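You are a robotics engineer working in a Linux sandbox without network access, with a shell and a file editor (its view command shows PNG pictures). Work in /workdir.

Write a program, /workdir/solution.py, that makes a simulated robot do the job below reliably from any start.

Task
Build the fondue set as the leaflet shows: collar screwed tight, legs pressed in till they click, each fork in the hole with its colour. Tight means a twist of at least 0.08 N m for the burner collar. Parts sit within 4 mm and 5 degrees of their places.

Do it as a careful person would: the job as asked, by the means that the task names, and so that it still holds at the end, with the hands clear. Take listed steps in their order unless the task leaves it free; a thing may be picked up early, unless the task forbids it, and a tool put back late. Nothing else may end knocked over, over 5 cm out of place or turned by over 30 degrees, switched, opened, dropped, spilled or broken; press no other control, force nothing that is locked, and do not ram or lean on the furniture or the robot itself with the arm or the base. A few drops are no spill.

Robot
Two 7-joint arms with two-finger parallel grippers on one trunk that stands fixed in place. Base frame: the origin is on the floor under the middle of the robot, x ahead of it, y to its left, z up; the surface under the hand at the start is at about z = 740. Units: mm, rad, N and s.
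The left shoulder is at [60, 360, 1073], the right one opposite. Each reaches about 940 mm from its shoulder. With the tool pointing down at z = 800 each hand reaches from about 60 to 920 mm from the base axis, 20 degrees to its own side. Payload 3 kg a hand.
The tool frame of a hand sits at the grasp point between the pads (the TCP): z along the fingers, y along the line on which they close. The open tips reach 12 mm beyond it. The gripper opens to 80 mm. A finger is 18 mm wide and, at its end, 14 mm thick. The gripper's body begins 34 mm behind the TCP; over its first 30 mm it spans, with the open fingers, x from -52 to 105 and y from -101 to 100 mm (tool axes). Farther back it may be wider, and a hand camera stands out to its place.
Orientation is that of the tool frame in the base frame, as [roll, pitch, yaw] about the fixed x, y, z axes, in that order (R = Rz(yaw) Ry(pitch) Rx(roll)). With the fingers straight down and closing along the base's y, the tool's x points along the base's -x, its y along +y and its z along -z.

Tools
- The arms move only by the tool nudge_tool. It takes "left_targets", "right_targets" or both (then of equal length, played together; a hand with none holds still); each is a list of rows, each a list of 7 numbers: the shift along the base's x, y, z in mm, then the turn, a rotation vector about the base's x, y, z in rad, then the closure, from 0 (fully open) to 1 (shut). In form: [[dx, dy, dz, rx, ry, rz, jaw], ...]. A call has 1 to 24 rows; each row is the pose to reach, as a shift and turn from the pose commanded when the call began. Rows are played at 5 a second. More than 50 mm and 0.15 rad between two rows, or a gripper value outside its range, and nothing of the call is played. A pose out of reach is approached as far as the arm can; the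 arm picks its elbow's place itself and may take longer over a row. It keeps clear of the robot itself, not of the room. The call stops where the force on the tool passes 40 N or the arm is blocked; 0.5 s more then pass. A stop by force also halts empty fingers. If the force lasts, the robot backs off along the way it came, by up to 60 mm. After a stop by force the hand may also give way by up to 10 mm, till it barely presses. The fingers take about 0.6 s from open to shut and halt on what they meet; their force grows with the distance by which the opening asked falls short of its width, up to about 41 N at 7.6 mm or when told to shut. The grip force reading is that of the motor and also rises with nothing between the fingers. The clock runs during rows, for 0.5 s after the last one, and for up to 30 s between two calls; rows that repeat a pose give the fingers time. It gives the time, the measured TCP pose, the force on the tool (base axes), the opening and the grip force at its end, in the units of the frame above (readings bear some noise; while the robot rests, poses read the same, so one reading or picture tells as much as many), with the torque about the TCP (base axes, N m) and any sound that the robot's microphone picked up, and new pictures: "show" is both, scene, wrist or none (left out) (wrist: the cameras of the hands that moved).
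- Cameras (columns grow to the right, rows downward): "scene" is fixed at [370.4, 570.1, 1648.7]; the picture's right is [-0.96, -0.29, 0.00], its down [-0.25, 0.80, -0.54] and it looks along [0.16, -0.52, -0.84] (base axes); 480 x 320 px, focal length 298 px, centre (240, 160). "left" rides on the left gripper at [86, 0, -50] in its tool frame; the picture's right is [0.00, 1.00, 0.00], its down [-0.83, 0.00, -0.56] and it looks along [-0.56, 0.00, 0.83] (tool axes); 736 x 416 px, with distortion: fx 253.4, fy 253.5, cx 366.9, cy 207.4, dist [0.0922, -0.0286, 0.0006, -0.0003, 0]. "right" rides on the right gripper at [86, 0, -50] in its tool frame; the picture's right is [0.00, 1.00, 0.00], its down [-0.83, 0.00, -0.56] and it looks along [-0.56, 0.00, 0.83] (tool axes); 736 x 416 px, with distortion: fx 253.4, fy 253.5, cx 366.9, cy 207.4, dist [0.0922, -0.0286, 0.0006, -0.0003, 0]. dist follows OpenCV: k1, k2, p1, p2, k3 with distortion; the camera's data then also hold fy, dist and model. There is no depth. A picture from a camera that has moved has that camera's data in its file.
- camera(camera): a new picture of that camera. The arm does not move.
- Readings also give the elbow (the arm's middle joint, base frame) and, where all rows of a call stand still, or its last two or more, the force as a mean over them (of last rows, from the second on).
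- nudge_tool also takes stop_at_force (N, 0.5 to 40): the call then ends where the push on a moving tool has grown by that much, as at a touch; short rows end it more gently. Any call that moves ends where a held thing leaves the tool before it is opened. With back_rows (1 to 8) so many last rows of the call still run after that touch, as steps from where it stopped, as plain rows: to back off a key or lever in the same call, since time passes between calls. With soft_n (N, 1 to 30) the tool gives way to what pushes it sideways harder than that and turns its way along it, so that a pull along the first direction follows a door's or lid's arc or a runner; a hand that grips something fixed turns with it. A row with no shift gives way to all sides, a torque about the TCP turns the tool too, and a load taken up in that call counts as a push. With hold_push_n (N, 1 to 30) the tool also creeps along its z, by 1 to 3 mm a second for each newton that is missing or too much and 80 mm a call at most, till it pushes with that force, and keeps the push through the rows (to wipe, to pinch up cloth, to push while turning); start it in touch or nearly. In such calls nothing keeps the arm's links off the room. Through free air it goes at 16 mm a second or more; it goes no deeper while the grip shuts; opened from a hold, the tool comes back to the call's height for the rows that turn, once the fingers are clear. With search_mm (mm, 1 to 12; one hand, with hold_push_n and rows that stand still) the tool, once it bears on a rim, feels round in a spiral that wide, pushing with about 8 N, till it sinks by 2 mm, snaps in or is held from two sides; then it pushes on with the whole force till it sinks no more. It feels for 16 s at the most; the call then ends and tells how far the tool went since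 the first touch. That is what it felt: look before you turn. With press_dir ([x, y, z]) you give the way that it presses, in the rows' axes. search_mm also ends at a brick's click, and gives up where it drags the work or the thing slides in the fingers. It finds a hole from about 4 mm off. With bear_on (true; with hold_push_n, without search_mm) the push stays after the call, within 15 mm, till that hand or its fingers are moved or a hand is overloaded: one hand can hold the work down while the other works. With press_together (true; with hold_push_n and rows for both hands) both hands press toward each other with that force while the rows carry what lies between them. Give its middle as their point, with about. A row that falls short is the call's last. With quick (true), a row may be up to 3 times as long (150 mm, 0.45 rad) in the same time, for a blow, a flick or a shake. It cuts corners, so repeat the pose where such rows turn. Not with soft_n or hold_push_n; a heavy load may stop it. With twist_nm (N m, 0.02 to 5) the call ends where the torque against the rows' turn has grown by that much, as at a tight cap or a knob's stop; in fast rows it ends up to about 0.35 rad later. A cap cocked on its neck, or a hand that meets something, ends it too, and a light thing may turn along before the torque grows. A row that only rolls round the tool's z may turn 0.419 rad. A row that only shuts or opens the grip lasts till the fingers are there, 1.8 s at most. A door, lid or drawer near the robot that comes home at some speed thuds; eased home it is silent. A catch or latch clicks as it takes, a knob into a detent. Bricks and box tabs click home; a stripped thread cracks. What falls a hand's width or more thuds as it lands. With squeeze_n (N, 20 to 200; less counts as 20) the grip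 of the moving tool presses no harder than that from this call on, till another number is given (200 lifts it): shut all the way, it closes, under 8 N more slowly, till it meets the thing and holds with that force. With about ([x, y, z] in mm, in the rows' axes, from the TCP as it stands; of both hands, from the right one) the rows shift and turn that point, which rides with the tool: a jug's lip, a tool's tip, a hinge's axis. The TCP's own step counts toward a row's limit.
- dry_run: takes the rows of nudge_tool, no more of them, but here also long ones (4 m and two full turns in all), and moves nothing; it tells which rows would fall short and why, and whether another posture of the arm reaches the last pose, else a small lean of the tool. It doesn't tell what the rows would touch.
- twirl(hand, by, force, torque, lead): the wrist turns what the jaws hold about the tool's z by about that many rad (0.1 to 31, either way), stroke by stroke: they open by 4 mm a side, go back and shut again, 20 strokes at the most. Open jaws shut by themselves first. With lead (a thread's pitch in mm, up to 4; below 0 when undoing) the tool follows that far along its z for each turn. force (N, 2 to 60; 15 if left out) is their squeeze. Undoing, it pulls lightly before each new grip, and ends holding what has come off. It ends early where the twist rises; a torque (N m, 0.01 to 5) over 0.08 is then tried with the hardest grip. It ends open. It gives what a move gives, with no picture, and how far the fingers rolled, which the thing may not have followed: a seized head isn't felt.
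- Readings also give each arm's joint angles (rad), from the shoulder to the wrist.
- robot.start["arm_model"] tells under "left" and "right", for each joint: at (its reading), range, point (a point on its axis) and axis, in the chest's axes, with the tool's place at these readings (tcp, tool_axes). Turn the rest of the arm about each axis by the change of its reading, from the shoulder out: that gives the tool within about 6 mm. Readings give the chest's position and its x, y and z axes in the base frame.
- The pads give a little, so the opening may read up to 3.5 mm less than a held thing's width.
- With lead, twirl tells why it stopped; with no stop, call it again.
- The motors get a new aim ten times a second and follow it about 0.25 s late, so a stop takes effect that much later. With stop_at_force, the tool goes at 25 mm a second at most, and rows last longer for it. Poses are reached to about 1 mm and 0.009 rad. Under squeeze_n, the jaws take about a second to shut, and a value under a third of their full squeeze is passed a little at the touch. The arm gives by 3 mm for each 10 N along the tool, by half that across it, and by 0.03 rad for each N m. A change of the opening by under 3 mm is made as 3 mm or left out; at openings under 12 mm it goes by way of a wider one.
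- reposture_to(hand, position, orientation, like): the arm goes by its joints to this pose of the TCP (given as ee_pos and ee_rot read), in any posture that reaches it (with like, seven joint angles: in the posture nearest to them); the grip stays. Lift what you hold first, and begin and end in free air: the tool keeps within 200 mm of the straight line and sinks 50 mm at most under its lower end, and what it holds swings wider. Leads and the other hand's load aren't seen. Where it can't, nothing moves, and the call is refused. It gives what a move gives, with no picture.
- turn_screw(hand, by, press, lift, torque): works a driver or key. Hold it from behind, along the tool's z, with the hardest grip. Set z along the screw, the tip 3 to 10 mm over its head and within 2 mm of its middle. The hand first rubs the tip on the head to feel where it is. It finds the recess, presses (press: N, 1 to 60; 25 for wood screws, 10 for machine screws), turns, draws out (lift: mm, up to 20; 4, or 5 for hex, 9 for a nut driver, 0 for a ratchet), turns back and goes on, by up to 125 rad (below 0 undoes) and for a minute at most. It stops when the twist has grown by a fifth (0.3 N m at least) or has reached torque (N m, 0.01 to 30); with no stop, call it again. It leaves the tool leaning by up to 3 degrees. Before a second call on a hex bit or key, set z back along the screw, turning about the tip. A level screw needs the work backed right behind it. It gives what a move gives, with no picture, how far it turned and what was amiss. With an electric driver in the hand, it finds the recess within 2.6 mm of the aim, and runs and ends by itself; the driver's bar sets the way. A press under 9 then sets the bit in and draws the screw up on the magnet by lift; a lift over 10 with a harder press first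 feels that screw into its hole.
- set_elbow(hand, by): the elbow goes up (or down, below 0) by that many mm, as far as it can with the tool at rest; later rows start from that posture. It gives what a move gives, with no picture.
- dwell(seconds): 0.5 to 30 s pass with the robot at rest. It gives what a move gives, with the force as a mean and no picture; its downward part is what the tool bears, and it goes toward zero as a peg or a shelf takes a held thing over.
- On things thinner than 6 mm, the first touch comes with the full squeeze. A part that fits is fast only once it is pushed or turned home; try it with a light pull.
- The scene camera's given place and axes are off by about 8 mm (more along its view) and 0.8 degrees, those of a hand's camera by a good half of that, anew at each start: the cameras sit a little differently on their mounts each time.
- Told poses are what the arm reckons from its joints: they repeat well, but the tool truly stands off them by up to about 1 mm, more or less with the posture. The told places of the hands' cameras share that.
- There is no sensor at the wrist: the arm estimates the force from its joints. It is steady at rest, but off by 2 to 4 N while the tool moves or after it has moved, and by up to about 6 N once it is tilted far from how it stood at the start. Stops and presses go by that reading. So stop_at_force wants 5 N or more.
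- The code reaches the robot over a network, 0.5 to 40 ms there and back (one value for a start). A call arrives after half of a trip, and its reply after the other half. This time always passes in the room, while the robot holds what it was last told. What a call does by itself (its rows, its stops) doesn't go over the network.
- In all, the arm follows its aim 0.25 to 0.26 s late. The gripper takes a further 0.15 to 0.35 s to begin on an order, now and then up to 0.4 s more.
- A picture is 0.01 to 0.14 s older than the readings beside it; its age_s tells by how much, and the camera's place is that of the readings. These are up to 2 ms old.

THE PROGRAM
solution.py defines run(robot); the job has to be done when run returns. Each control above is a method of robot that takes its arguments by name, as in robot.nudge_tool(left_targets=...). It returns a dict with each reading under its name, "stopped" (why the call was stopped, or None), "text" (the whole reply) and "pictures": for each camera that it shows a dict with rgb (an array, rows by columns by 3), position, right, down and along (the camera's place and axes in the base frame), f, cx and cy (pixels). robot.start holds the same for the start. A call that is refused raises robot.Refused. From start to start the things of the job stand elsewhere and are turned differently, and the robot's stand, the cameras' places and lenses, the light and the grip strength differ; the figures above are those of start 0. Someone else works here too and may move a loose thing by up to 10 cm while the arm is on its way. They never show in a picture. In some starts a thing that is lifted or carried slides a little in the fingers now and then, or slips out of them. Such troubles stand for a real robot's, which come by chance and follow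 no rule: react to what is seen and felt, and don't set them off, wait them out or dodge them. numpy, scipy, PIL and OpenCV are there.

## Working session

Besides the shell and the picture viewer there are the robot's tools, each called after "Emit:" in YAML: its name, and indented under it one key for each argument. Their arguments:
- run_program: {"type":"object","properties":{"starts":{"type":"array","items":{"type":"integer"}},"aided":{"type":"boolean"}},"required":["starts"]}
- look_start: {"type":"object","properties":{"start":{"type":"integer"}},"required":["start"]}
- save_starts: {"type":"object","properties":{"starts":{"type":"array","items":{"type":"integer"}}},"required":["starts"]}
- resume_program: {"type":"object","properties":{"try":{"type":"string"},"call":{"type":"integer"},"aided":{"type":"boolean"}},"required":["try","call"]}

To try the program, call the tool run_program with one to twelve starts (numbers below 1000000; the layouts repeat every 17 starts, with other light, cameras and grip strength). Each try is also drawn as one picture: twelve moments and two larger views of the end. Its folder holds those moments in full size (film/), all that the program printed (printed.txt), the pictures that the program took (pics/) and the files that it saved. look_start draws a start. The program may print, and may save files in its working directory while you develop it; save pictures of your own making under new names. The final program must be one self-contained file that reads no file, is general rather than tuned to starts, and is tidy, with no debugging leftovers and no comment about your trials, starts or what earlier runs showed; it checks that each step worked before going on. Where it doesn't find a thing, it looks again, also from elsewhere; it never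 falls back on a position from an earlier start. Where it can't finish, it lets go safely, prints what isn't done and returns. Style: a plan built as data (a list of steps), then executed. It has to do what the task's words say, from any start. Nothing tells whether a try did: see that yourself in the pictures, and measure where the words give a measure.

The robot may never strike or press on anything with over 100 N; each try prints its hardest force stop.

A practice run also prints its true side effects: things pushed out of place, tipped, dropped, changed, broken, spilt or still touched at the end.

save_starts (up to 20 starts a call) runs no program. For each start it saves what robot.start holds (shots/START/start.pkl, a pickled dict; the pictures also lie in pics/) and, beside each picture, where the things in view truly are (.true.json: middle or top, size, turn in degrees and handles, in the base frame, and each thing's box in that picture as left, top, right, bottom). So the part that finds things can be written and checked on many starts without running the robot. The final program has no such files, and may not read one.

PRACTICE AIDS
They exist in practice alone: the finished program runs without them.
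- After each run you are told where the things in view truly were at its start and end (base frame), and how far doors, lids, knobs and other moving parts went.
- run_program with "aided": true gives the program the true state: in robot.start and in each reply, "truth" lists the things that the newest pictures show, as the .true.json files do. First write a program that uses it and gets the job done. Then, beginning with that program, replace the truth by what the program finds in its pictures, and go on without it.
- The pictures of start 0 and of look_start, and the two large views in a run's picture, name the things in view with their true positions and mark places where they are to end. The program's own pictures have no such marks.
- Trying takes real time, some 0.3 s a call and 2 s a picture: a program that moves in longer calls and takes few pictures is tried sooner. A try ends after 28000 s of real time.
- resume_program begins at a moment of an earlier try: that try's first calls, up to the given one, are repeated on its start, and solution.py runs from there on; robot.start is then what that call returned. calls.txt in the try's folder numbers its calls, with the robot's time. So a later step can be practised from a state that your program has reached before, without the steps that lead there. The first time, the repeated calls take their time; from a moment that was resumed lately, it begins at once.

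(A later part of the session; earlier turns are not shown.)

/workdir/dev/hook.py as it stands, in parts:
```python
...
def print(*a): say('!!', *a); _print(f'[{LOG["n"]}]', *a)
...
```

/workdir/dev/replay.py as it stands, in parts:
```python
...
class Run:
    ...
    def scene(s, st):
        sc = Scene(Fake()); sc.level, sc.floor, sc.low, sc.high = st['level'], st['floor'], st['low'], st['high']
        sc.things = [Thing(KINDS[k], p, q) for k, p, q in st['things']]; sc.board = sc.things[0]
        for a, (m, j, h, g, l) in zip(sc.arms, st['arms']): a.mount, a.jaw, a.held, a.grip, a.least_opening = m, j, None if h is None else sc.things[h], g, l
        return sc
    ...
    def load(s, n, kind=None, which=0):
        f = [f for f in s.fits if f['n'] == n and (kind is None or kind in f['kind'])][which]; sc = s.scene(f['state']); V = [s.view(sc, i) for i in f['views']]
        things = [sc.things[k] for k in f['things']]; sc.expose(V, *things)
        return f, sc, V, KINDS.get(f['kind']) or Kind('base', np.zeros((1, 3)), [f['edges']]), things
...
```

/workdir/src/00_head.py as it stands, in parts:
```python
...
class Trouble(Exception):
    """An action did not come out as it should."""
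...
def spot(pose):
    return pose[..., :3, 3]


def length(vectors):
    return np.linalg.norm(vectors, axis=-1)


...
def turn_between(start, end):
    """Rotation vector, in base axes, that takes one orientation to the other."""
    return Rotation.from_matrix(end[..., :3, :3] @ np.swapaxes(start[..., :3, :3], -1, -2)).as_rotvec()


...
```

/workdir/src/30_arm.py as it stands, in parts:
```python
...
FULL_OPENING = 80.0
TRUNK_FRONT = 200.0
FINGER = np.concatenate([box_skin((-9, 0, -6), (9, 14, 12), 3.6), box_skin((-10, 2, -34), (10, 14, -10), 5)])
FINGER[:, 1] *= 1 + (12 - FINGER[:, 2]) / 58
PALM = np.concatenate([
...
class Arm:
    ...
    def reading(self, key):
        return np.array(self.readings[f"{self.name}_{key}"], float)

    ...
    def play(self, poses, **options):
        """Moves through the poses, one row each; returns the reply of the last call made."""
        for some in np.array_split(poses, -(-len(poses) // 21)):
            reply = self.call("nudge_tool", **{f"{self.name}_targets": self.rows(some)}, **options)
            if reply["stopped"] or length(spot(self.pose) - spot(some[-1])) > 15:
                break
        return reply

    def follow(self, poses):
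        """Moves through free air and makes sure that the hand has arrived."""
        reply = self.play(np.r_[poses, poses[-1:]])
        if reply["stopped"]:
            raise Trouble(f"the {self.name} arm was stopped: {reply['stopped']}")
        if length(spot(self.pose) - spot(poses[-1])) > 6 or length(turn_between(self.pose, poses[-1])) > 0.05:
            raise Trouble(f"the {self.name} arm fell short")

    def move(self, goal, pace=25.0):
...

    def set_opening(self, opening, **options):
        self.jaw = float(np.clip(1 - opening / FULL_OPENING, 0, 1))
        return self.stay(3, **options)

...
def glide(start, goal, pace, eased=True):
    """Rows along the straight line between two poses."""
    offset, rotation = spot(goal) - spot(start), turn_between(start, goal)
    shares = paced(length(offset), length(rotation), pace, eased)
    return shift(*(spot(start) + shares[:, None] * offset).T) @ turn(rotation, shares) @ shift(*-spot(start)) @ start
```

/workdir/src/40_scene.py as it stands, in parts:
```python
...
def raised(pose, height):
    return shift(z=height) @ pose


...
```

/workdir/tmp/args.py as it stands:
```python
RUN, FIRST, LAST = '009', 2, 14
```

```bash
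cd /workdir && cat src/60_job.py dev/hook.py dev/resume.sh dev/show.sh dev/build.sh dev/replay.py
```

```text
# -------------------------------------------------------------------------------------------- skills

def track(scene, thing, views, mm=4.0):
    """Refits a thing near where it was; tells whether it may still be there."""
    guess = Guess(thing.kind, thing.pose, (mm, mm, 0.7, 0.005, 0.005, mm / thing.kind.radius))
    merit = scene.fit(views, guess, thing)
    if merit and merit > LIKELY:
        thing.pose = guess.best
    return merit is None or merit > LIKELY


def find_again(scene, thing):
    """Searches around the place where a thing was, then all over the table."""
    kind, point, views = thing.kind, np.r_[thing.centre[:2], scene.level + 20], []
    scene.things.remove(thing)
    try:
        for attempt in range(4):
            reach = 170 if attempt < 3 else 2000
            views += sweep_table(scene) if attempt == 3 else [look_at(scene, nearest_arm(scene, point), point, views[-1:], (280, 340, 400), 1.1)]
            scene.expose(views)
            low, high = np.maximum(point[:2] - reach - kind.radius, scene.low), np.minimum(point[:2] + reach + kind.radius, scene.high)
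            found = [each for rest in kind.rests for each in search(views, kind, shift(z=scene.level) @ rest, low, high, 1)]
            merit, pose = max(found, key=lambda each: each[0], default=(0, None))
            if merit > SURE - 0.04 * attempt:
                thing.pose = pose
                return
        raise Trouble("it cannot be found")
    finally:
        scene.things.append(thing)


def gauge_grip(scene, arm, views):
    """Measures how the held thing lies in the fingers."""
    thing = arm.held
    guess = Guess(thing.kind, thing.pose, (2, 0.7, 3, 0.015, 0.05, 0.015), frame=arm.pose)
    seen = (scene.fit(views, guess, thing) or 0) > LIKELY
    if seen:
        thing.pose, arm.grip = guess.best, inverse(guess.best) @ arm.pose
    return seen


def pick(scene, thing, hold):
    """Comes down on a thing, looking at it all the way, grips it and lifts it."""
    arm, grip = hold.arm, hold.grip
    park(scene, scene.partner(arm))
    thing.pose = planned = hold.pose
    arm.set_opening(grip.opening)
    travel(scene, arm, raised(planned @ grip.pose, STANDOFF), hold.posture)
    above, views = thing.cloud[:, 2].max() - spot(planned @ grip.pose)[2] + 24, []
    for height in (above, 0, 0):
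        views = views[-1:] + [scene.look(arm)]
        if not track(scene, thing, views[-1:]) or length(thing.centre - apply(planned, [thing.kind.middle])[0]) > 10:
            raise Trouble("it is not where it was")
        track(scene, thing, views, 1.5)
        goal = raised(thing.pose @ grip.pose, height)
        if height:
            arm.move(goal)
        elif length(spot(goal) - spot(arm.pose)) > 1.5:
            over = raised(goal, spot(arm.pose)[2] - spot(goal)[2])
            if length(spot(over) - spot(arm.pose)) > 1.5:
                arm.move(over, 5)
            if arm.feel(goal):
                raise Trouble("the fingers met something")
    arm.set_opening(0, squeeze_n=20 if thing.kind is CUP else 200)
    if not -5 < arm.opening - grip.width < 3:
        arm.set_opening(grip.opening)
        raise Trouble("the fingers missed it")
    taken = inverse(thing.pose) @ arm.pose
    taken = taken @ shift(y=spot(inverse(taken) @ grip.pose)[1]) @ turn(X, np.arctan(-taken[2, 1] / taken[2, 2]) * (taken[2, 2] < -0.6))
    arm.held, arm.grip, arm.least_opening = thing, taken, grip.width - 6
    thing.seat = None
    arm.move(raised(arm.pose, 35), 12)
    gauge_grip(scene, arm, [scene.look(arm)])


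def bring_over(scene, arm, goal, height):
    """Carries the held thing to a height above its goal; returns the goal, turned as suits the arm."""
    thing = arm.held
    room = Room(scene, arm, scene.others(thing), mind_partner=False)
    hold = cheapest(Stance(room, thing.kind, goal, [Grip(arm.grip, arm.opening, arm.opening + 10, 0)]))
    if not hold:
        raise Trouble("it cannot be put there as it lies in the fingers")
    travel(scene, arm, raised(hold.pose @ arm.grip, height), hold.posture)
    return hold.pose


def let_go(arm):
    """Opens the fingers a little and lifts them clear."""
    thing, arm.held = arm.held, None
    if arm.jaw == 1:
        arm.set_opening(arm.opening + 12)
    arm.move(raised(arm.pose, thing.cloud[:, 2].max() - spot(arm.pose)[2] + 60), 15)


def set_down(scene, arm, goal):
    """Puts the held thing on the table."""
    thing = arm.held
    goal = bring_over(scene, arm, goal, 25)
    gauge_grip(scene, arm, [scene.look(arm)])
    arm.move(raised(goal @ arm.grip, 8))
    arm.feel(raised(goal @ arm.grip, -4), 6, 2)
    let_go(arm)
    thing.pose = goal


def gauge_base(scene, step, views):
    """The board's pose as told by the parts on which the step builds."""
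    board, parts = scene.board, scene.built(*step.base)
    edges = [np.c_[apply(part.seat, part.kind.edges[:, :3]), rotate(part.seat, part.kind.edges[:, 3:6]),
                   rotate(part.seat, part.kind.edges[:, 6:9]), part.kind.edges[:, 9:]] for part in parts]
    base = Kind("base", np.concatenate([apply(part.seat, part.kind.skin) for part in parts]), edges,
                [(colour, apply(part.seat, points)) for part in parts for colour, points in part.kind.swatches])
    if track(scene, board, views, 2):
        scene.place_board(board.pose)
    guess = Guess(base, board.pose, (1.5, 1.5, 0.7, 0.003, 0.003, 0.01))
    scene.fit(views, guess, *parts)
    return guess.best


def insert(scene, arm, step):
    """Lines the held thing up over its seat by eye and lowers it by feel."""
    thing = arm.held
    goal = bring_over(scene, arm, scene.board.pose @ step.seat, step.entry + 25)
    seat = inverse(scene.board.pose) @ goal
    for attempt in range(4):
        for _ in range(3):
            arm.move(raised(goal @ arm.grip, step.entry + 7), 10)
            views = [scene.look(arm)]
            if step.helped or attempt:
                for _ in range(2):
                    views.append(look_at(scene, scene.partner(arm), spot(thing.pose), views[1:]))
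            gauge_grip(scene, arm, views)
            goal = gauge_base(scene, step, views) @ seat
            off = inverse(raised(goal, step.entry + 7)) @ thing.pose
            if length(spot(off)[:2]) < 2.5 and lean(off) < 0.03:
                break
        arm.move(raised(goal @ arm.grip, step.entry + 4), 5)
        arm.feel(raised(goal @ arm.grip, -12), 7, 2.5)
        if step.stops[0] < spot(thing.pose)[2] - spot(goal)[2] < step.stops[1]:
            return seat
        arm.move(raised(arm.pose, step.entry + 7 - spot(thing.pose)[2] + spot(goal)[2]), 8)
    raise Trouble("it does not go in")


def screw_tight(scene, arm, step):
    thing, arm.held = arm.held, None
    for _ in range(3):
        reply = arm.call("twirl", hand=arm.name, by=22, force=20, torque=0.15, lead=3)
        if reply["stopped"] or "twist" in reply["text"]:
            break
    arm.held, arm.jaw = thing, 1 - arm.opening / FULL_OPENING
    arm.grip = inverse(scene.board.pose @ step.seat) @ arm.pose


def press_home(scene, arm, step):
    arm.stay(8, hold_push_n=30)
    arm.play(raised(arm.pose, np.array([0.5, 1]) * 0.3 * arm.reading("ft_force")[2]))


def put_in(scene, step, thing):
    """Builds one thing in, by way of the table if one grip will not do."""
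    while True:
        hold, stop = plan_carry(scene, thing, scene.board.pose @ step.seat)
        pick(scene, thing, hold)
        if stop is None:
            break
        set_down(scene, hold.arm, stop)
    seat = insert(scene, hold.arm, step)
    if step.finish:
        step.finish(scene, hold.arm, step)
    thing.seat = seat
    let_go(hold.arm)
    thing.pose = scene.board.pose @ seat
    guess = Guess(thing.kind, thing.pose, (2, 2, 2, 0.03, 0.03, 0.05))
    scene.fit([scene.look(hold.arm)], guess, thing)


def nearest(things, kind, goal):
    return min((thing for thing in things if thing.kind is kind and thing.seat is None), key=lambda thing: length(thing.centre - spot(goal)))


def bring_near(scene, steps):
    """Moves those parts of the coming steps to the front that the stand and the pot would bar the way to."""
    later = list(scene.things)
    for step in steps:
        goal = scene.board.pose @ step.seat
        thing = nearest(later, step.kind, goal)
        later.remove(thing)
        if step.kind in (BOWL, RAIL):
            hold, stop = plan_carry(scene, thing, goal, later)
            if stop is not None:
                pick(scene, thing, hold)
                set_down(scene, hold.arm, stop)
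        later.append(Thing(step.kind, goal, step.seat))


def carry_out(scene, step):
    thing = nearest(scene.things, step.kind, scene.board.pose @ step.seat)
    for attempt in range(3):
        try:
            if attempt:
                find_again(scene, thing)
            return put_in(scene, step, thing)
        except Trouble as trouble:
            print(f"{step.kind.name}: {trouble}")
            if any(arm.held for arm in scene.arms):
                raise
    raise Trouble("gave up")


# ---------------------------------------------------------------------------------------------- plan

@dataclass
class Step:
    kind: Kind
    seat: np.ndarray                # the part's place in the board's frame
    entry: float                    # how far above that it is clear of what takes it
    base: tuple = (BOARD,)          # the parts on which it is lined up
    stops: tuple = (-4, 3)          # between which heights above its seat it comes to rest if it has gone in
    finish: callable = None
    helped: bool = False            # its own hand's camera cannot see its lower end


PLAN = [
    Step(BURNER, shift(z=-RECESS_DEPTH), 12),
    Step(CUP, shift(z=-8), 22, (BURNER,)),
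    Step(COLLAR, shift(z=7.5), 18, (BURNER, CUP), (5, 11), screw_tight),
    Step(SNUFFER, shift(z=26.5), 7, (COLLAR,)),
    *(Step(LEG, shift(x, y, -10), 10, stops=(-4, 7), finish=press_home) for x, y in SOCKETS),
    Step(RING, shift(z=85), 12, (LEG,)),
    Step(POT, shift(z=94) @ turn(Z, np.radians(-20)), 10, (RING,), (-9, 6)),
    *(Step(BOWL, shift(x, -135, -RECESS_DEPTH), 12) for x in (0, 66, -66)),
    Step(RAIL, shift(y=145), 16),
    *(Step(FORKS[colour], shift(RAIL_HOLES[colour], 145, 10), 35, (RAIL,), (-15, 20), helped=True) for colour in reversed(RAIL_HOLES)),
]


def run(robot):
    scene = Scene(robot)
    survey(scene)
    for index, step in enumerate(PLAN):
        if index == 4:
            bring_near(scene, PLAN[4:])
        carry_out(scene, step)
    for arm in scene.arms:
        park(scene, arm)


# ---- dev hooks
import pickle, time, re, os, traceback
np.set_printoptions(precision=2, suppress=True, linewidth=220)
KINDS = {k.name: k for k in list(globals().values()) + list(FORKS.values()) if isinstance(k, Kind)}
LOG = dict(n=0, fits=[], states={}, t=0, truth={}); _T0 = time.time()
_logf = open('log.txt', 'w'); _print = print
def say(*a): _print(f'[{LOG["n"]}]', *a, file=_logf, flush=True)
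def print(*a): say('!!', *a); _print(f'[{LOG["n"]}]', *a)
class Proxy:
    def __init__(s, r): s.r = r; s.start = r.start; s.Refused = r.Refused
    def __getattr__(s, name):
        def call(**k):
            LOG['n'] += 1
            try: rep = getattr(s.r, name)(**k)
            except s.r.Refused as e: say('REFUSED', name, e); raise
            LOG['t'] = rep.get('t', LOG['t'])
            for t in rep.get('truth') or []: LOG['truth'].setdefault(t['name'], []).append((LOG['n'], t))
            if name != 'camera':
                h = k.get('hand') or ('left' if 'left_targets' in k else 'right')
                extra = [l for l in rep['text'].split('\n') if not re.match(r'(t:|left_|right_|chest|\w+ joints allow)', l) and l.strip()]
                opts = {a: b for a, b in k.items() if not a.endswith('targets') and a not in ('hand', 'position', 'orientation', 'like')}
                if extra or rep['stopped'] or set(opts) - {'stop_at_force', 'squeeze_n'} or name not in ('nudge_tool', 'reposture_to'):
                    say(' ', name if name != 'nudge_tool' else '', h[0], opts, np.array(rep[h + '_ee_pos']), 'F', np.array(rep[h + '_ft_force']), 'op', rep[h + '_opening'], '|', re.sub(r'; the commanded pose now.*?got|\(\w+ hand\): the force on the tool changed by as much as was asked', '', ' / '.join(extra))[:400])
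            if name != 'camera':
                LOG.setdefault('reads', {})[LOG['n']] = {a: b for a, b in rep.items() if a.startswith(('left_', 'right_'))}
            return rep
        return call
def _state(sc): return dict(level=sc.level, floor=sc.floor, low=sc.low, high=sc.high, things=[(t.kind.name, t.pose, t.seat) for t in sc.things],
    arms=[(a.mount, a.jaw, sc.things.index(a.held) if a.held in sc.things else None, a.grip, a.least_opening) for a in sc.arms])
def _restore(sc, st):
    sc.level, sc.floor, sc.low, sc.high = st['level'], st['floor'], st['low'], st['high']
    sc.things = [Thing(KINDS[k], p, s) for k, p, s in st['things']]; sc.board = sc.things[0]
    for a, (m, j, h, g, l) in zip(sc.arms, st['arms']): a.mount, a.jaw, a.held, a.grip, a.least_opening = m, j, None if h is None else sc.things[h], g, l
_look = Scene.look
def _l(sc, arm):
    v = _look(sc, arm); v.info = dict(n=LOG['n'], hand=arm.name, tool=v.tool, mount=v.mount, arms=[dict(a.readings, pictures=None, text=None, truth=None) for a in sc.arms[:1]][0]); return v
Scene.look = _l
_fit = Scene.fit
def _f(sc, views, g, *things):
    m = _fit(sc, views, g, *things)
    say(f'    fit {g.kind.name} x{len(views)} {-1 if m is None else m:.2f} d', g.change[:3], np.degrees(g.change[3:]).round(1))
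    LOG['fits'].append(dict(n=LOG['n'], kind=g.kind.name, edges=g.kind.edges if g.kind.name not in KINDS else None, pose=g.pose, best=g.best, slack=g.slack, frame=g.frame, m=m, views=[v.info for v in views], state=_state(sc), things=[sc.things.index(t) for t in things if t in sc.things]))
    return m
Scene.fit = _f
def _wrap(name, before=None, after=None):
    f = globals()[name]
    def g(*a, **k):
        if before: before(*a, **k)
        r = f(*a, **k)
        if after: after(r, *a, **k)
        return r
    globals()[name] = g
def _dump(): pickle.dump(LOG, open('log.pkl', 'wb'))
def _step(sc, step):
    i = [k for k, s in enumerate(PLAN) if s is step][0]; LOG['states'][i] = (LOG['n'], _state(sc)); say(f'=== {i} {step.kind.name} t={LOG["t"]:.0f} real={time.time() - _T0:.0f}'); _dump()
_wrap('carry_out', _step)
_wrap('pick', lambda sc, th, h: say('  pick', h.arm.name, th.centre.round(), 'cost %.1f' % h.cost, 'grip', spot(h.grip.pose).round(), 'z', h.grip.pose[:3, 2], 'q', h.posture),
      lambda r, sc, th, h: say('  picked: op', h.arm.opening, 'F', h.arm.reading('ft_force'), 'M', h.arm.reading('moment')))
_wrap('insert', lambda sc, arm, st: say('  insert'), lambda r, sc, arm, st: say('  inserted at', spot(inverse(sc.board.pose @ r) @ arm.held.pose), 'F', arm.reading('ft_force')))
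_wrap('search', None, lambda r, v, k, *a: say('    search', k.name, len(v), [round(float(m), 2) for m, _ in r]))
_wrap('find', None, lambda r, sc, views, kind, count: say('  found', kind.name, len(views), [apply(p, [kind.middle])[0].round(1).tolist() for p in r]))
_wrap('calibrate', None, lambda r, *a: say('  calibrated %.2f' % r[0], spot(r[1]), np.degrees(heading(r[1])), [spot(m) for m in r[2].values()]))
def _load(robot, run, i):
    import glob
    L = pickle.load(open(glob.glob(f'/workdir/runs/{run}*/log.pkl')[0], 'rb')); n, st = L['states'][i]
    robot.start = LOG['start'] = L.get('start') or pickle.load(open('/workdir/shots/0/start.pkl', 'rb'))
    LOG['n'] = n; sc = Scene(robot); _restore(sc, st); sc.arms[0].readings.update(robot.dwell(seconds=0.5)); return sc
def tr(robot, arm, *names):
    r = robot.camera(camera=arm.name)
    return [(t['name'][-6:], t['centre'], t['yaw'], t['tilt']) for t in r.get('truth', []) if any(n in t['name'] for n in names)]
_run = run
def run(robot):
    LOG['start'] = {k: v for k, v in robot.start.items() if k != 'pictures'}; LOG['start']['pictures'] = {h: {k: v for k, v in p.items() if k != 'rgb'} for h, p in robot.start.get('pictures', {}).items()}
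    try: (globals().get('dev_run') or _run)(Proxy(robot))
    except BaseException: e = '\n'.join(l for l in traceback.format_exc().split('\n') if not re.match(r'\s*[~^]+$', l))[-600:]; say(e); _print(e[-300:])
    finally: say(f'END t={LOG["t"]:.0f} real={time.time() - _T0:.0f}'); _dump()
#!/bin/bash
# resume.sh RUN FIRST LAST [extra]
cd /workdir; echo "RUN, FIRST, LAST = '$1', $2, $3" > tmp/args.py; dev/build.sh dev/hook.py tmp/args.py dev/from.py $4
python3 -c "
import pickle,glob
print('resume at', pickle.load(open(glob.glob('runs/$1*/log.pkl')[0],'rb'))['states'][$2][0])"
#!/bin/bash
# show.sh RUN [from call] [to call]: the log without routine pick fits
awk -F'[][]' -v a=${2:-0} -v b=${3:-99999} '/  pick /{p=1} /picked|!!/{p=0} !(p && /  fit / && $0 !~ / 0\.[0-3][0-9] d| -1.00 d/) && (($2>=a && $2<=b) || $0 !~ /^\[/)' /workdir/runs/$1*/log.txt | sed -E 's/ +/ /g; s/\[ /[/g' | cut -c1-${W:-230}
#!/bin/bash
# usage: build.sh [extra dev files...]
cd /workdir; cat src/*.py "$@" > solution.py; python3 -m py_compile solution.py && wc -l solution.py
from lib import *
import json
KINDS = {k.name: k for k in list(globals().values()) + list(FORKS.values()) if isinstance(k, Kind)}
class Fake:
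    class Refused(Exception): pass
    def __init__(s, n=0): s.start = pickle.load(open(f'/workdir/shots/{n}/start.pkl', 'rb'))
class Run:
    def __init__(s, name):
        s.dir = glob.glob(f'/workdir/runs/{name}*')[0]; s.log = pickle.load(open(s.dir + '/log.pkl', 'rb')); s.fits = s.log['fits']
        cams = [int(l.split()[0]) for l in open(s.dir + '/calls.txt') if l.split()[-1] == 'camera']
        pics = sorted((f for f in glob.glob(s.dir + '/pics/*.png') if not os.path.basename(f).startswith('000')), key=lambda f: int(os.path.basename(f).split('_')[0]))
        s.pics = dict(zip(cams[::-1], pics[::-1]))
    def scene(s, st):
        sc = Scene(Fake()); sc.level, sc.floor, sc.low, sc.high = st['level'], st['floor'], st['low'], st['high']
        sc.things = [Thing(KINDS[k], p, q) for k, p, q in st['things']]; sc.board = sc.things[0]
        for a, (m, j, h, g, l) in zip(sc.arms, st['arms']): a.mount, a.jaw, a.held, a.grip, a.least_opening = m, j, None if h is None else sc.things[h], g, l
        return sc
    def view(s, sc, i):
        f = s.pics[i['n']]; P = json.load(open(f[:-3] + 'json'))
        P['rgb'] = cv2.imread(f)[..., ::-1]; sc.arms[0].readings.update(i['arms'])
        skin = np.concatenate([a.skin() for a in sc.arms])
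        return View(P, i['tool'], i['mount'], i['hand'], skin[length(skin - spot(i['tool'] @ i['mount'])) > 45])
    def load(s, n, kind=None, which=0):
        f = [f for f in s.fits if f['n'] == n and (kind is None or kind in f['kind'])][which]; sc = s.scene(f['state']); V = [s.view(sc, i) for i in f['views']]
        things = [sc.things[k] for k in f['things']]; sc.expose(V, *things)
        return f, sc, V, KINDS.get(f['kind']) or Kind('base', np.zeros((1, 3)), [f['edges']]), things
if __name__ == '__main__':
    R = Run(sys.argv[1]); ims = []; size = int(os.environ.get('S', 420))
    for a in sys.argv[2:]:
        n, *k = a.split(':'); f, sc, V, kind, th = R.load(int(n), k[0] if k else None, -1)
        for v in V if os.environ.get('ALL') else V[-1:]: ims.append(overlay(v, [(kind, f['best'])], size, pad=int(os.environ.get('PAD', 15)), full=bool(os.environ.get('FULL'))))
    montage('a', ims, min(len(ims), int(os.environ.get('C', 3))))
```

```bash
cd /workdir; ls runs; cat dev/from.py; cat dev/lib.py; dev/show.sh 013 170 210; python3 - <<'E'
import pickle,glob,numpy as np
L=pickle.load(open(glob.glob('runs/013*/log.pkl')[0],'rb'))
for n in range(200,210):
    r=L['reads'].get(n)
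    if r:
        for h in ('left','right'): print(n,h,r[h+'_ee_pos'],r[h+'_ee_rot'],r[h+'_ft_force'],r[h+'_moment'],r[h+'_opening'])
E
tail -12 runs/013*/calls.txt
```

```text
002_start1
003_start0
004_start0
005_start0
006_start0
006_start1
006_start2
006_start3
006_start4
006_start5
006_start6
006_start7
006_start8
007_start10
007_start11
007_start12
007_start13
007_start14
007_start15
007_start16
007_start9
008_start0
009_start0
010_start0
011_start0
012_start0
013_start0
def dev_run(robot):
    sc = _load(robot, RUN, FIRST)
    for index, step in list(enumerate(PLAN))[FIRST:LAST]:
        if index == 4 and FIRST < 4: bring_near(sc, PLAN[4:])
        carry_out(sc, step)
    _step(sc, PLAN[min(LAST, len(PLAN) - 1)]) if LAST < len(PLAN) else [park(sc, a) for a in sc.arms]
import sys, glob, pickle, time, os
for _f in sorted(glob.glob('/workdir/src/*.py')):
    exec(compile(open(_f).read(), _f, 'exec'), globals())
np.set_printoptions(precision=2, suppress=True, linewidth=200)
def save(n, im): cv2.imwrite(f'/workdir/tmp/{n}.png', np.ascontiguousarray(im[..., ::-1]))
NOM = np.array([[0, -.8274, -.5616, 86], [1, 0, 0, 0], [0, -.5616, .8274, -50], [0, 0, 0, 1.]])
def P4(p, R):
    M = np.eye(4); M[:3, :3] = R; M[:3, 3] = p; return M
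def fingers0(op):
    f = np.r_[box_skin((-10, 0, -6), (10, 14, 12)), box_skin((-10, 4, -20), (10, 20, -6)), box_skin((-10, 6, -36), (10, 26, -20))] + (0, op / 2, 0)
    return np.r_[f, f * (1, -1, 1), box_skin((-22, -101, -60), (22, 101, -34))]
CALS = pickle.load(open('/workdir/dev/cals.pkl', 'rb'))
def dataset(s, cal=True):
    D, T, A = pickle.load(open(glob.glob(f'/workdir/runs/00[67]_start{s}/data.pkl')[0], 'rb'))
    out = []
    for tag, h, P, pose, op in D:
        e = CALS[s][4:10] if h == 'left' else CALS[s][10:16]
        tool = P4(*pose)
        v = View(P, tool, NOM @ twist(np.r_[e[:3], e[3:] / 100]) if cal else NOM, h, apply(tool, fingers0(op))); v.tag = tag
        v.hide_behind(np.zeros((0, 3))); out.append(v)
    return out, T
def truth_pose(t, table=740):
    n = t['name']; c = np.array(t['centre'], float); yaw = np.radians(t['yaw']); base = shift(c[0], c[1], table)
    if n == 'fondue board': return BOARD, base @ turn(Z, yaw + np.pi / 2) @ shift(z=BOARD_TOP)
    if n == 'burner bowl': return BURNER, base @ turn(Z, yaw + np.pi / 2) @ shift(29.3)
    if n == 'cheese pot': return POT, base @ turn(Z, yaw - np.pi / 2) @ shift(-39.5)
    if n == 'fork rail': return RAIL, base @ turn(Z, yaw + np.pi / 2)
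    if n == 'stand leg': return LEG, base @ shift(z=7)
    if 'dipping' in n: return FORKS[n.split()[0]], base @ turn(Z, yaw + np.pi / 2) @ shift(107.5, 0, 20) @ LYING
    k = {'fuel cup': CUP, 'snuffer': SNUFFER, 'pot ring': RING, 'pickle bowl': BOWL, 'burner collar': COLLAR}[n]
    return k, base @ turn(Z, yaw)
def overlay(view, items, size=300, pad=12, full=False):
    pts = []
    for kind, pose in items:
        _, u, _, seen = view.trace(kind.edges, pose); pts.append(u[seen])
    u = np.concatenate(pts) if pts else np.zeros((0, 2))
    if full or not len(u): lo = np.zeros(2, int); hi = view.size
    else: lo = np.maximum(u.min(0) - pad, 0).astype(int); hi = np.minimum(u.max(0) + pad, view.size).astype(int)
    k = size / max(hi - lo)
    im = np.clip(cv2.resize(view.image[lo[1]:hi[1], lo[0]:hi[0]], None, fx=k, fy=k, interpolation=cv2.INTER_CUBIC), 0, 255).astype(np.uint8)
    for q in (u - lo + .5) * k - .5: cv2.circle(im, tuple(int(v) for v in q * 16), 12, (0, 255, 0), -1, cv2.LINE_AA, 4)
    if full: return np.ascontiguousarray(im[::-1, ::-1])
    o = np.zeros((size, size, 3), np.uint8); o[:im.shape[0], :im.shape[1]] = im[:size, :size]; return np.ascontiguousarray(o[::-1, ::-1])
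def montage(name, ims, cols):
    ims = list(ims)
    while len(ims) % cols: ims.append(ims[0] * 0)
    save(name, np.vstack([np.hstack(ims[i:i + cols]) for i in range(0, len(ims), cols)]))
[173] fit pickle bowl x1 0.63 d [0.07 0.17 0.28] [0.8 -0.1 -0.3]
[175] l {'stop_at_force': 6} [609.8 -280.2 779.6] F [0.1 -0.7 3.3] op 52.9 | stopped in row 6 
[177] === 4 stand leg t=428 real=226
[177] pick left [483. 54. 800.] cost 0.5 grip [0. 0. 80.] z [0. 0. -1.] q [0.63 0.13 0. 2.31 -0. 0.7 -0.87]
[184] fit stand leg x1 -1.00 d [0. 0. 0.] [0. 0. 0.]
[187] picked: op 13.0 F [0.3 0.9 -1.7] M [0.06 0.08 -0.06]
[187] insert
[191] fit stand leg x1 0.81 d [0.82 0.13 -1.1 ] [0.2 -1.1 0. ]
[191] fit board x1 0.58 d [0.7 0.44 0.17] [0. -0.1 -0.1]
[191] fit base x1 0.59 d [0.03 0.03 0.06] [0. -0. 0.]
[193] l {'stop_at_force': 7} [711.6 13.8 846. ] F [0. 1.6 0.6] op 13.0 | stopped in row 4 
[202] fit stand leg x3 0.76 d [-0.23 -0.17 1.23] [0.1 -0.5 -0. ]
[202] fit board x3 0.50 d [-0.37 -0.16 0.11] [-0.1 0.1 0.1]
[202] fit base x3 0.50 d [-0.01 -0. 0.02] [-0. 0. 0.]
[204] l {'stop_at_force': 7} [711.7 14.6 836.6] F [-1.2 1.2 2.4] op 13.0 | stopped in row 8 
[204] inserted at [-0.21 0.36 1.79] F [-1.2 1.2 2.4]
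[205] l {'hold_push_n': 30} [711.6 14.9 835.2] F [-10.9 8.1 29.6] op 13.0 | heard: snap
[208] !! stand leg: the left arm fell short
 File "solution.py", line 1548, in run
 try: (globals().get('dev_run') or _run)(Proxy(robot))
 File "solution.py", line 1556, in dev_run
 carry_out(sc, step)
 File "solution.py", line 1523, in g
 r = f(*a, **k)
 File "solution.py", line 1434, in carry_out
 raise Trouble("gave up")
<run_path>.Trouble: gave up

201 left [711.4, 14.5, 851.2] [3.138, -0.01, 1.847] [-0.2, 1.5, -1.0] [0.09, 0.15, -0.09] 13.0
201 right [751.4, -127.9, 892.7] [3.142, 0.696, -1.309] [0.0, 2.3, 0.8] [-0.37, -0.11, 0.1] 28.1
203 left [711.1, 14.8, 849.1] [3.138, -0.019, 1.847] [-0.3, -0.5, 0.7] [0.26, 0.07, -0.06] 13.0
203 right [751.4, -127.9, 892.7] [3.142, 0.696, -1.309] [0.0, 2.5, 0.8] [-0.38, -0.1, 0.11] 28.1
204 left [711.7, 14.6, 836.6] [-3.14, -0.024, 1.84] [-1.2, 1.2, 2.4] [0.0, -0.05, 0.12] 13.0
204 right [751.4, -127.9, 892.7] [3.142, 0.696, -1.309] [0.5, 2.5, 0.8] [-0.38, -0.07, 0.15] 28.1
205 left [711.6, 14.9, 835.2] [3.138, -0.017, 1.839] [-10.9, 8.1, 29.6] [0.01, 0.01, 0.08] 13.0
205 right [750.6, -127.7, 893.5] [-3.14, 0.696, -1.309] [0.4, 2.3, 0.8] [-0.36, -0.05, 0.13] 28.1
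206 left [711.5, 15.0, 835.2] [3.136, -0.017, 1.839] [-5.0, 4.5, 15.8] [-0.07, -0.18, 0.07] 13.0
206 right [750.9, -127.7, 893.1] [3.142, 0.696, -1.309] [0.4, 2.3, 0.8] [-0.35, -0.07, 0.14] 28.1
207 left [711.3, 15.9, 835.1] [3.136, -0.012, 1.84] [-0.9, 0.2, 1.9] [0.12, -0.06, 0.12] 25.1
207 right [751.4, -128.0, 892.7] [3.142, 0.696, -1.309] [0.6, 2.7, 1.2] [-0.42, -0.06, 0.15] 28.1
208 left [710.6, 14.7, 915.0] [-3.14, -0.026, 1.84] [-0.5, -0.9, -1.4] [0.18, -0.03, -0.15] 25.1
208 right [751.3, -128.0, 892.7] [3.142, 0.696, -1.309] [0.4, 3.1, 1.1] [-0.42, -0.08, 0.14] 28.1
209 left [710.8, 15.0, 914.5] [-3.14, -0.026, 1.841] [0.3, -0.7, -0.9] [0.1, 0.07, -0.02] 25.1
209 right [631.1, -291.3, 1109.1] [2.899, 0.389, -1.989] [2.3, 3.4, 1.4] [-0.41, 0.2, 0.09] 28.1
256 575.5 s camera
257 579.0 s nudge_tool
258 580.8 s nudge_tool
259 582.9 s nudge_tool
260 583.8 s nudge_tool
261 586.8 s nudge_tool
262 589.3 s nudge_tool
263 592.9 s nudge_tool
264 596.2 s nudge_tool
265 599.8 s nudge_tool
266 602.9 s nudge_tool
267 602.9 s camera
```

```bash
cd /workdir && sed -n 195,212p runs/013*/calls.txt; cat > dev/x2.py <<'E'
def dev_run(robot):
    def p(tag, r):
        print(tag, r['t'], r['left_ee_pos'], r['left_ee_rot'], r['left_ft_force'], r['left_opening'], '|', [l for l in r['text'].split('\n') if not re.match(r'(t:|left_|right_|chest|\w+ joints allow)', l) and l.strip()])
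    Z7 = lambda z=0, j=1: [0, 0, z, 0, 0, 0, j]
    p('d', robot.dwell(seconds=0.5))
    p('push', robot.nudge_tool(left_targets=[Z7()] * 8, hold_push_n=30))
    p('d', robot.dwell(seconds=1))
    p('stay', robot.nudge_tool(left_targets=[Z7()] * 3))
    p('up4', robot.nudge_tool(left_targets=[Z7(4)] * 3))
    p('up4', robot.nudge_tool(left_targets=[Z7(4)] * 3))
    p('up4', robot.nudge_tool(left_targets=[Z7(4)] * 3))
    p('open', robot.nudge_tool(left_targets=[Z7(0, .7)] * 3))
    p('d', robot.dwell(seconds=1))
    p('up20', robot.nudge_tool(left_targets=[Z7(20, .7)] * 3))
E
dev/build.sh dev/hook.py dev/x2.py
```

```text
195 462.6 s nudge_tool
196 462.6 s camera
197 466.1 s nudge_tool
198 468.8 s nudge_tool
199 470.9 s nudge_tool
200 470.9 s camera
201 475.1 s nudge_tool
202 475.1 s camera
203 478.2 s nudge_tool
204 480.2 s nudge_tool
205 482.4 s nudge_tool
206 483.3 s nudge_tool
207 486.1 s nudge_tool
208 488.4 s nudge_tool
209 491.9 s nudge_tool
210 495.2 s nudge_tool
211 496.5 s nudge_tool
212 499.9 s nudge_tool
1564 solution.py
```

Emit:
resume_program:
  try: "013_start0"
  call: 204
  aided: true

```text
start 0: the program ran to its end; ended at 494 s after 10 calls; force stops 0; side effects: none; picture: runs/014_start0/film.png
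truly, at the start (base frame, mm): fondue board middle [667.0, -30.0, 761.0], turned -89.0 degrees; burner bowl middle [495.0, -261.0, 753.0], turned -99.0 degrees; fuel cup middle [461.0, -187.0, 756.0], turned -175.0 degrees; snuffer middle [471.0, -9.0, 753.0], turned -75.0 degrees; pot ring middle [518.0, -458.0, 748.0], turned -22.0 degrees; cheese pot middle [766.0, -388.0, 778.0], turned 90.0 degrees; fork rail middle [745.0, 340.0, 762.0], turned -177.0 degrees; red dipping fork middle [531.0, 318.0, 760.0], turned -95.0 degrees; yellow dipping fork middle [540.0, 420.0, 760.0], turned -95.0 degrees; green dipping fork middle [526.0, 250.0, 760.0], turned -95.0 degrees; blue dipping fork middle [537.0, 386.0, 760.0], turned -95.0 degrees; white dipping fork middle [529.0, 284.0, 760.0], turned -95.0 degrees; purple dipping fork middle [534.0, 352.0, 760.0], turned -95.0 degrees; pickle bowl middle [826.0, 214.0, 761.0], turned -136.0 degrees; pickle bowl middle [846.0, 87.0, 761.0], turned 131.0 degrees; pickle bowl middle [839.0, -168.0, 761.0], turned -43.0 degrees
truly, at the end (base frame, mm): fondue board middle [666.0, -31.0, 761.0], turned -89.0 degrees; burner bowl middle [638.0, -31.0, 767.0], turned -90.0 degrees; fuel cup middle [667.0, -32.0, 774.0], turned -176.0 degrees; snuffer middle [667.0, -31.0, 807.0], turned -119.0 degrees; pot ring middle [518.0, -458.0, 748.0], turned -22.0 degrees; cheese pot middle [766.0, -388.0, 778.0], turned 90.0 degrees; fork rail middle [745.0, 340.0, 762.0], turned -177.0 degrees; red dipping fork middle [531.0, 318.0, 760.0], turned -95.0 degrees; yellow dipping fork middle [540.0, 420.0, 760.0], turned -95.0 degrees; green dipping fork middle [526.0, 250.0, 760.0], turned -95.0 degrees; blue dipping fork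 middle [537.0, 386.0, 760.0], turned -95.0 degrees; white dipping fork middle [529.0, 284.0, 760.0], turned -95.0 degrees; purple dipping fork middle [534.0, 352.0, 760.0], turned -95.0 degrees; pickle bowl middle [826.0, 214.0, 761.0], turned -136.0 degrees; pickle bowl middle [610.0, -281.0, 761.0], turned 117.0 degrees; pickle bowl middle [839.0, -168.0, 761.0], turned -43.0 degrees
[1] d 481.3 [710.8, 14.5, 836.6] [-3.141, -0.025, 1.839] [-0.6, 1.4, 2.0] 13.0 | []
[2] push 483.4 [711.8, 15.0, 834.9] [3.138, -0.019, 1.839] [-10.3, 9.1, 29.4] 13.0 | ['heard: snap']
[3] d 484.9 [711.8, 14.9, 834.9] [3.136, -0.017, 1.841] [-9.9, 8.8, 29.4] 13.0 | []
[4] stay 486.0 [711.8, 14.9, 834.9] [3.136, -0.017, 1.841] [-9.8, 8.7, 29.2] 13.0 | []
[5] up4 487.1 [711.7, 15.0, 834.8] [3.136, -0.015, 1.84] [-5.4, 5.1, 22.0] 13.0 | []
[6] up4 488.3 [711.7, 15.0, 834.8] [3.138, -0.017, 1.84] [-3.8, 5.3, 15.4] 13.0 | []
[7] up4 489.4 [711.6, 15.0, 834.8] [3.138, -0.019, 1.84] [-0.4, 3.7, 8.5] 13.0 | []
[8] open 491.8 [711.2, 15.6, 835.2] [3.138, -0.012, 1.84] [-0.2, 0.7, 1.3] 24.0 | []
[9] d 493.3 [711.2, 15.6, 835.2] [3.138, -0.012, 1.84] [-0.1, 0.8, 1.4] 24.0 | []
[10] up20 494.4 [710.2, 15.0, 851.0] [3.14, -0.026, 1.84] [-1.3, -1.3, -2.3] 24.0 | []
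```

```bash
cd /workdir && python3 - <<'E'
import re
p='src/30_arm.py'; s=open(p).read()
s=s.replace('''        reply = self.play(np.r_[poses, poses[-1:]])
        if reply["stopped"]:
            raise Trouble(f"the {self.name} arm was stopped: {reply['stopped']}")
        if length(spot(self.pose) - spot(poses[-1])) > 6 or length(turn_between(self.pose, poses[-1])) > 0.05:
            raise Trouble(f"the {self.name} arm fell short")
''','''        goal = poses[-1]
        for mm, rad in ((2.5, 0.025), (6, 0.05)):
            reply = self.play(np.r_[poses, [goal]])
            miss = length(spot(self.pose) - spot(goal))
            if reply["stopped"]:
                raise Trouble(f"the {self.name} arm was stopped: {reply['stopped']}")
            if miss < mm and length(turn_between(self.pose, goal)) < rad:
                return
            if miss > 25:
                break
            poses = glide(self.pose, goal, 10)
        raise Trouble(f"the {self.name} arm fell short")
''')
s=s.replace('''    def set_opening(self''','''    def ease_off(self):
        """Takes back a downward push."""
        for _ in range(3):
            push = self.reading("ft_force")[2]
            if push > 4:
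                self.play(raised(self.pose, GIVE * push * np.array([0.5, 1, 1])))

    def set_opening(self''')
s=s.replace('TRUNK_FRONT = 200.0\n','TRUNK_FRONT = 200.0\nGIVE = 0.5          # of the arm under a push, in mm for each N\n')
open(p,'w').write(s)
p='src/60_job.py'; s=open(p).read()
s=s.replace('''    arm.play(raised(arm.pose, np.array([0.5, 1]) * 0.3 * arm.reading("ft_force")[2]))
''','''    arm.ease_off()
''')
s=s.replace('''            if any(arm.held for arm in scene.arms):''','''            if thing.seat is not None or any(arm.held for arm in scene.arms):''')
open(p,'w').write(s)
E
python3 - <<'E'
import pickle
s=pickle.load(open('/workdir/shots/0/start.pkl','rb')); print(s.keys())
E
dev/resume.sh 013 4 10
```

```text
dict_keys(['stopped', 'text', 't', 'left_ee_pos', 'left_ee_rot', 'left_ft_force', 'left_moment', 'left_opening', 'left_gripper_force', 'left_joint angles', 'left_elbow', 'right_ee_pos', 'right_ee_rot', 'right_ft_force', 'right_moment', 'right_opening', 'right_gripper_force', 'right_joint angles', 'right_elbow', 'chest position', 'chest axes', 'pictures', 'arm_model'])
1572 solution.py
resume at 177
```

Emit:
resume_program:
  try: "013_start0"
  call: 177
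  aided: true

```text
start 0: the program ran to its end; ended at 600 s after 99 calls; force stops 1, the hardest at 42 N; side effects: w leg0 is still touched; picture: runs/015_start0/film.png
truly, at the start (base frame, mm): fondue board middle [667.0, -30.0, 761.0], turned -89.0 degrees; burner bowl middle [495.0, -261.0, 753.0], turned -99.0 degrees; fuel cup middle [461.0, -187.0, 756.0], turned -175.0 degrees; snuffer middle [471.0, -9.0, 753.0], turned -75.0 degrees; pot ring middle [518.0, -458.0, 748.0], turned -22.0 degrees; cheese pot middle [766.0, -388.0, 778.0], turned 90.0 degrees; fork rail middle [745.0, 340.0, 762.0], turned -177.0 degrees; red dipping fork middle [531.0, 318.0, 760.0], turned -95.0 degrees; yellow dipping fork middle [540.0, 420.0, 760.0], turned -95.0 degrees; green dipping fork middle [526.0, 250.0, 760.0], turned -95.0 degrees; blue dipping fork middle [537.0, 386.0, 760.0], turned -95.0 degrees; white dipping fork middle [529.0, 284.0, 760.0], turned -95.0 degrees; purple dipping fork middle [534.0, 352.0, 760.0], turned -95.0 degrees; pickle bowl middle [826.0, 214.0, 761.0], turned -136.0 degrees; pickle bowl middle [846.0, 87.0, 761.0], turned 131.0 degrees; pickle bowl middle [839.0, -168.0, 761.0], turned -43.0 degrees
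truly, at the end (base frame, mm): fondue board middle [666.0, -31.0, 761.0], turned -89.0 degrees; burner bowl middle [638.0, -31.0, 767.0], turned -90.0 degrees; snuffer middle [667.0, -31.0, 807.0], turned -119.0 degrees; pot ring middle [518.0, -458.0, 748.0], turned -22.0 degrees; cheese pot middle [766.0, -388.0, 778.0], turned 90.0 degrees; fork rail middle [745.0, 340.0, 762.0], turned -177.0 degrees; red dipping fork middle [531.0, 318.0, 760.0], turned -95.0 degrees; yellow dipping fork middle [540.0, 420.0, 760.0], turned -95.0 degrees; green dipping fork middle [526.0, 250.0, 760.0], turned -95.0 degrees; blue dipping fork middle [537.0, 386.0, 760.0], turned -95.0 degrees; white dipping fork middle [529.0, 284.0, 760.0], turned -95.0 degrees; purple dipping fork middle [534.0, 352.0, 760.0], turned -95.0 degrees; pickle bowl middle [826.0, 214.0, 761.0], turned -136.0 degrees; pickle bowl middle [610.0, -281.0, 761.0], turned 117.0 degrees; pickle bowl middle [839.0, -168.0, 761.0], turned -43.0 degrees; burner collar middle [667.0, -31.0, 787.0], turned -155.0 degrees
[276] stand leg: the left arm was stopped: stopped in row 4 (left hand): the force on the tool passed its limit at 42 N (the readings are from after the stop); the commanded pose is now the measured one
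line 749, in follow
    raise Trouble(f"the {self.name} arm was stopped: {reply['stopped']}")
<run_path>.Trouble: the left arm was stopped: stopped in row 4 (left hand): the force on the tool passed its limit at 42 N (the readings are from after the stop); the commanded pose is now the measured one
```

```bash
cd /workdir && dev/show.sh 015 177 280
```

```text
[178] dwell r {'seconds': 0.5} [379.8 -479.8 1079.4] F [0.9 0.4 2.2] op 28.1 | 
[178] === 4 stand leg t=429 real=165
[178] pick left [483. 54. 800.] cost 0.5 grip [0. 0. 80.] z [0. 0. -1.] q [0.63 0.13 0. 2.31 -0. 0.7 -0.87]
[185] fit stand leg x1 -1.00 d [0. 0. 0.] [0. 0. 0.]
[188] picked: op 13.0 F [-0.4 -0.5 -2.5] M [0.14 0.11 -0.02]
[188] insert
[192] fit stand leg x1 0.80 d [0.84 0.13 -1.01] [0.2 -0.9 0. ]
[192] fit board x1 0.60 d [0.68 0.17 0.18] [-0.1 -0.1 -0.2]
[192] fit base x1 0.60 d [0.03 -0. 0.06] [-0. -0. 0.]
[194] l {'stop_at_force': 7} [711.8 13.6 846. ] F [0.5 0.8 2.4] op 13.0 | stopped in row 4 
[204] fit stand leg x3 0.75 d [-1.14 -0.42 0.41] [0. 0.6 -0. ]
[204] fit board x3 0.49 d [-0.42 0.27 0.07] [0.1 -0.1 -0. ]
[204] fit base x3 0.49 d [-0.02 0. 0.02] [0. -0. 0.]
[206] l {'stop_at_force': 7} [711.3 15.5 836.8] F [0.4 -2.5 0.7] op 13.0 | stopped in row 7 
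[206] inserted at [0.42 -0.32 1.92] F [0.4 -2.5 0.7]
[207] l {'hold_push_n': 30} [711.7 15. 835.3] F [-11. 5.7 28.9] op 13.0 | heard: snap
[212] fit stand leg x1 0.79 d [0.37 0.59 0.57] [1.1 0.5 0. ]
[212] === 5 stand leg t=486 real=250
[212] pick right [480. 89. 800.] cost 0.5 grip [0. 0. 80.] z [0. 0. -1.] q [0.82 0.37 0. 1.96 0. 0.81 -0.83]
[224] picked: op 13.0 F [-1.1 1.4 0.6] M [-0.24 -0.06 -0.02]
[224] insert
[228] fit stand leg x1 0.78 d [0.2 0.1 2.28] [-0. -1.4 0. ]
[228] fit board x1 0.53 d [-0.28 -0.01 -0.02] [-0. 0.1 0.2]
[228] fit base x1 0.53 d [-0.01 0. -0.01] [-0. 0. 0.]
[230] r {'stop_at_force': 7} [712.3 -74.2 836.5] F [2.6 0.5 -1. ] op 13.0 | stopped in row 7 
[230] inserted at [-0.48 -0.11 2.38] F [2.6 0.5 -1. ]
[231] r {'hold_push_n': 30} [713.9 -73.4 835.2] F [-6.4 -4.1 30.9] op 13.0 | heard: snap
[236] fit stand leg x1 0.75 d [-0.23 -0.79 -0.26] [-1.1 0.6 0. ]
[236] === 6 stand leg t=530 real=305
[236] pick left [477. 125. 800.] cost 0.4 grip [0. 0. 80.] z [0. 0. -1.] q [0.51 0.03 0. 2.46 -0. 0.66 -0.72]
[250] picked: op 13.0 F [-0.1 0.9 -2. ] M [0.04 0.16 -0.2 ]
[250] insert
[253] fit stand leg x1 0.75 d [0.36 0.1 0.32] [0.2 -0.6 0. ]
[253] fit board x1 0.56 d [0.72 -0.34 -0.15] [-0. 0. -0.1]
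[253] fit base x1 0.55 d [0.03 0.01 -0.04] [0. 0. -0.]
[255] l {'stop_at_force': 7} [621.3 13.1 837. ] F [0.1 -0.7 1.6] op 12.7 | stopped in row 8 
[255] inserted at [0.14 0.26 2.07] F [0.1 -0.7 1.6]
[256] l {'hold_push_n': 30} [622. 12.9 835.9] F [-6.6 4.7 29.7] op 12.7 | heard: snap
[260] fit stand leg x1 0.73 d [-0.28 0.52 0.11] [1.5 0.5 -0. ]
[260] === 7 stand leg t=573 real=357
[260] pick left [475. 161. 800.] cost 0.4 grip [0. 0. 80.] z [0. 0. -1.] q [0.45 -0.02 0. 2.52 -0. 0.65 -0.79]
[271] picked: op 11.6 F [0.2 0.1 -0.1] M [0.1 0.14 0.03]
[271] insert
[276] l {} [624.5 -80.1 867.5] F [0.1 -0.1 2.1] op 11.6 | stops so far: 1, the hardest at 42 N / stopped in row 4 (left hand): the force on the tool passed its limit at 42 N (the readings are from after the stop); the commanded po
[276] !! stand leg: the left arm was stopped: stopped in row 4 (left hand): the force on the tool passed its limit at 42 N (the readings are from after the stop); the commanded pose is now the measured one
[276] t = insert(scene, hold.arm, step)
 File "solution.py", line 1538, in g
 r = f(*a, **k)
 File "solution.py", line 1368, in insert
 arm.move(raised(goal @ arm.grip, step.entry + 7), 10)
 File "solution.py", line 758, in move
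 self.follow(glide(self.pose, goal, pace))
 File "solution.py", line 749, in follow
 raise Trouble(f"the {self.name} arm was stopped: {reply['stopped']}")
<run_path>.Trouble: the left arm was stopped: stopped in row 4 (left hand): the force on the tool passed its limit at 42 N (the readings are from after the stop); the commanded pose is now the measured one

[276] END t=600 real=385
```

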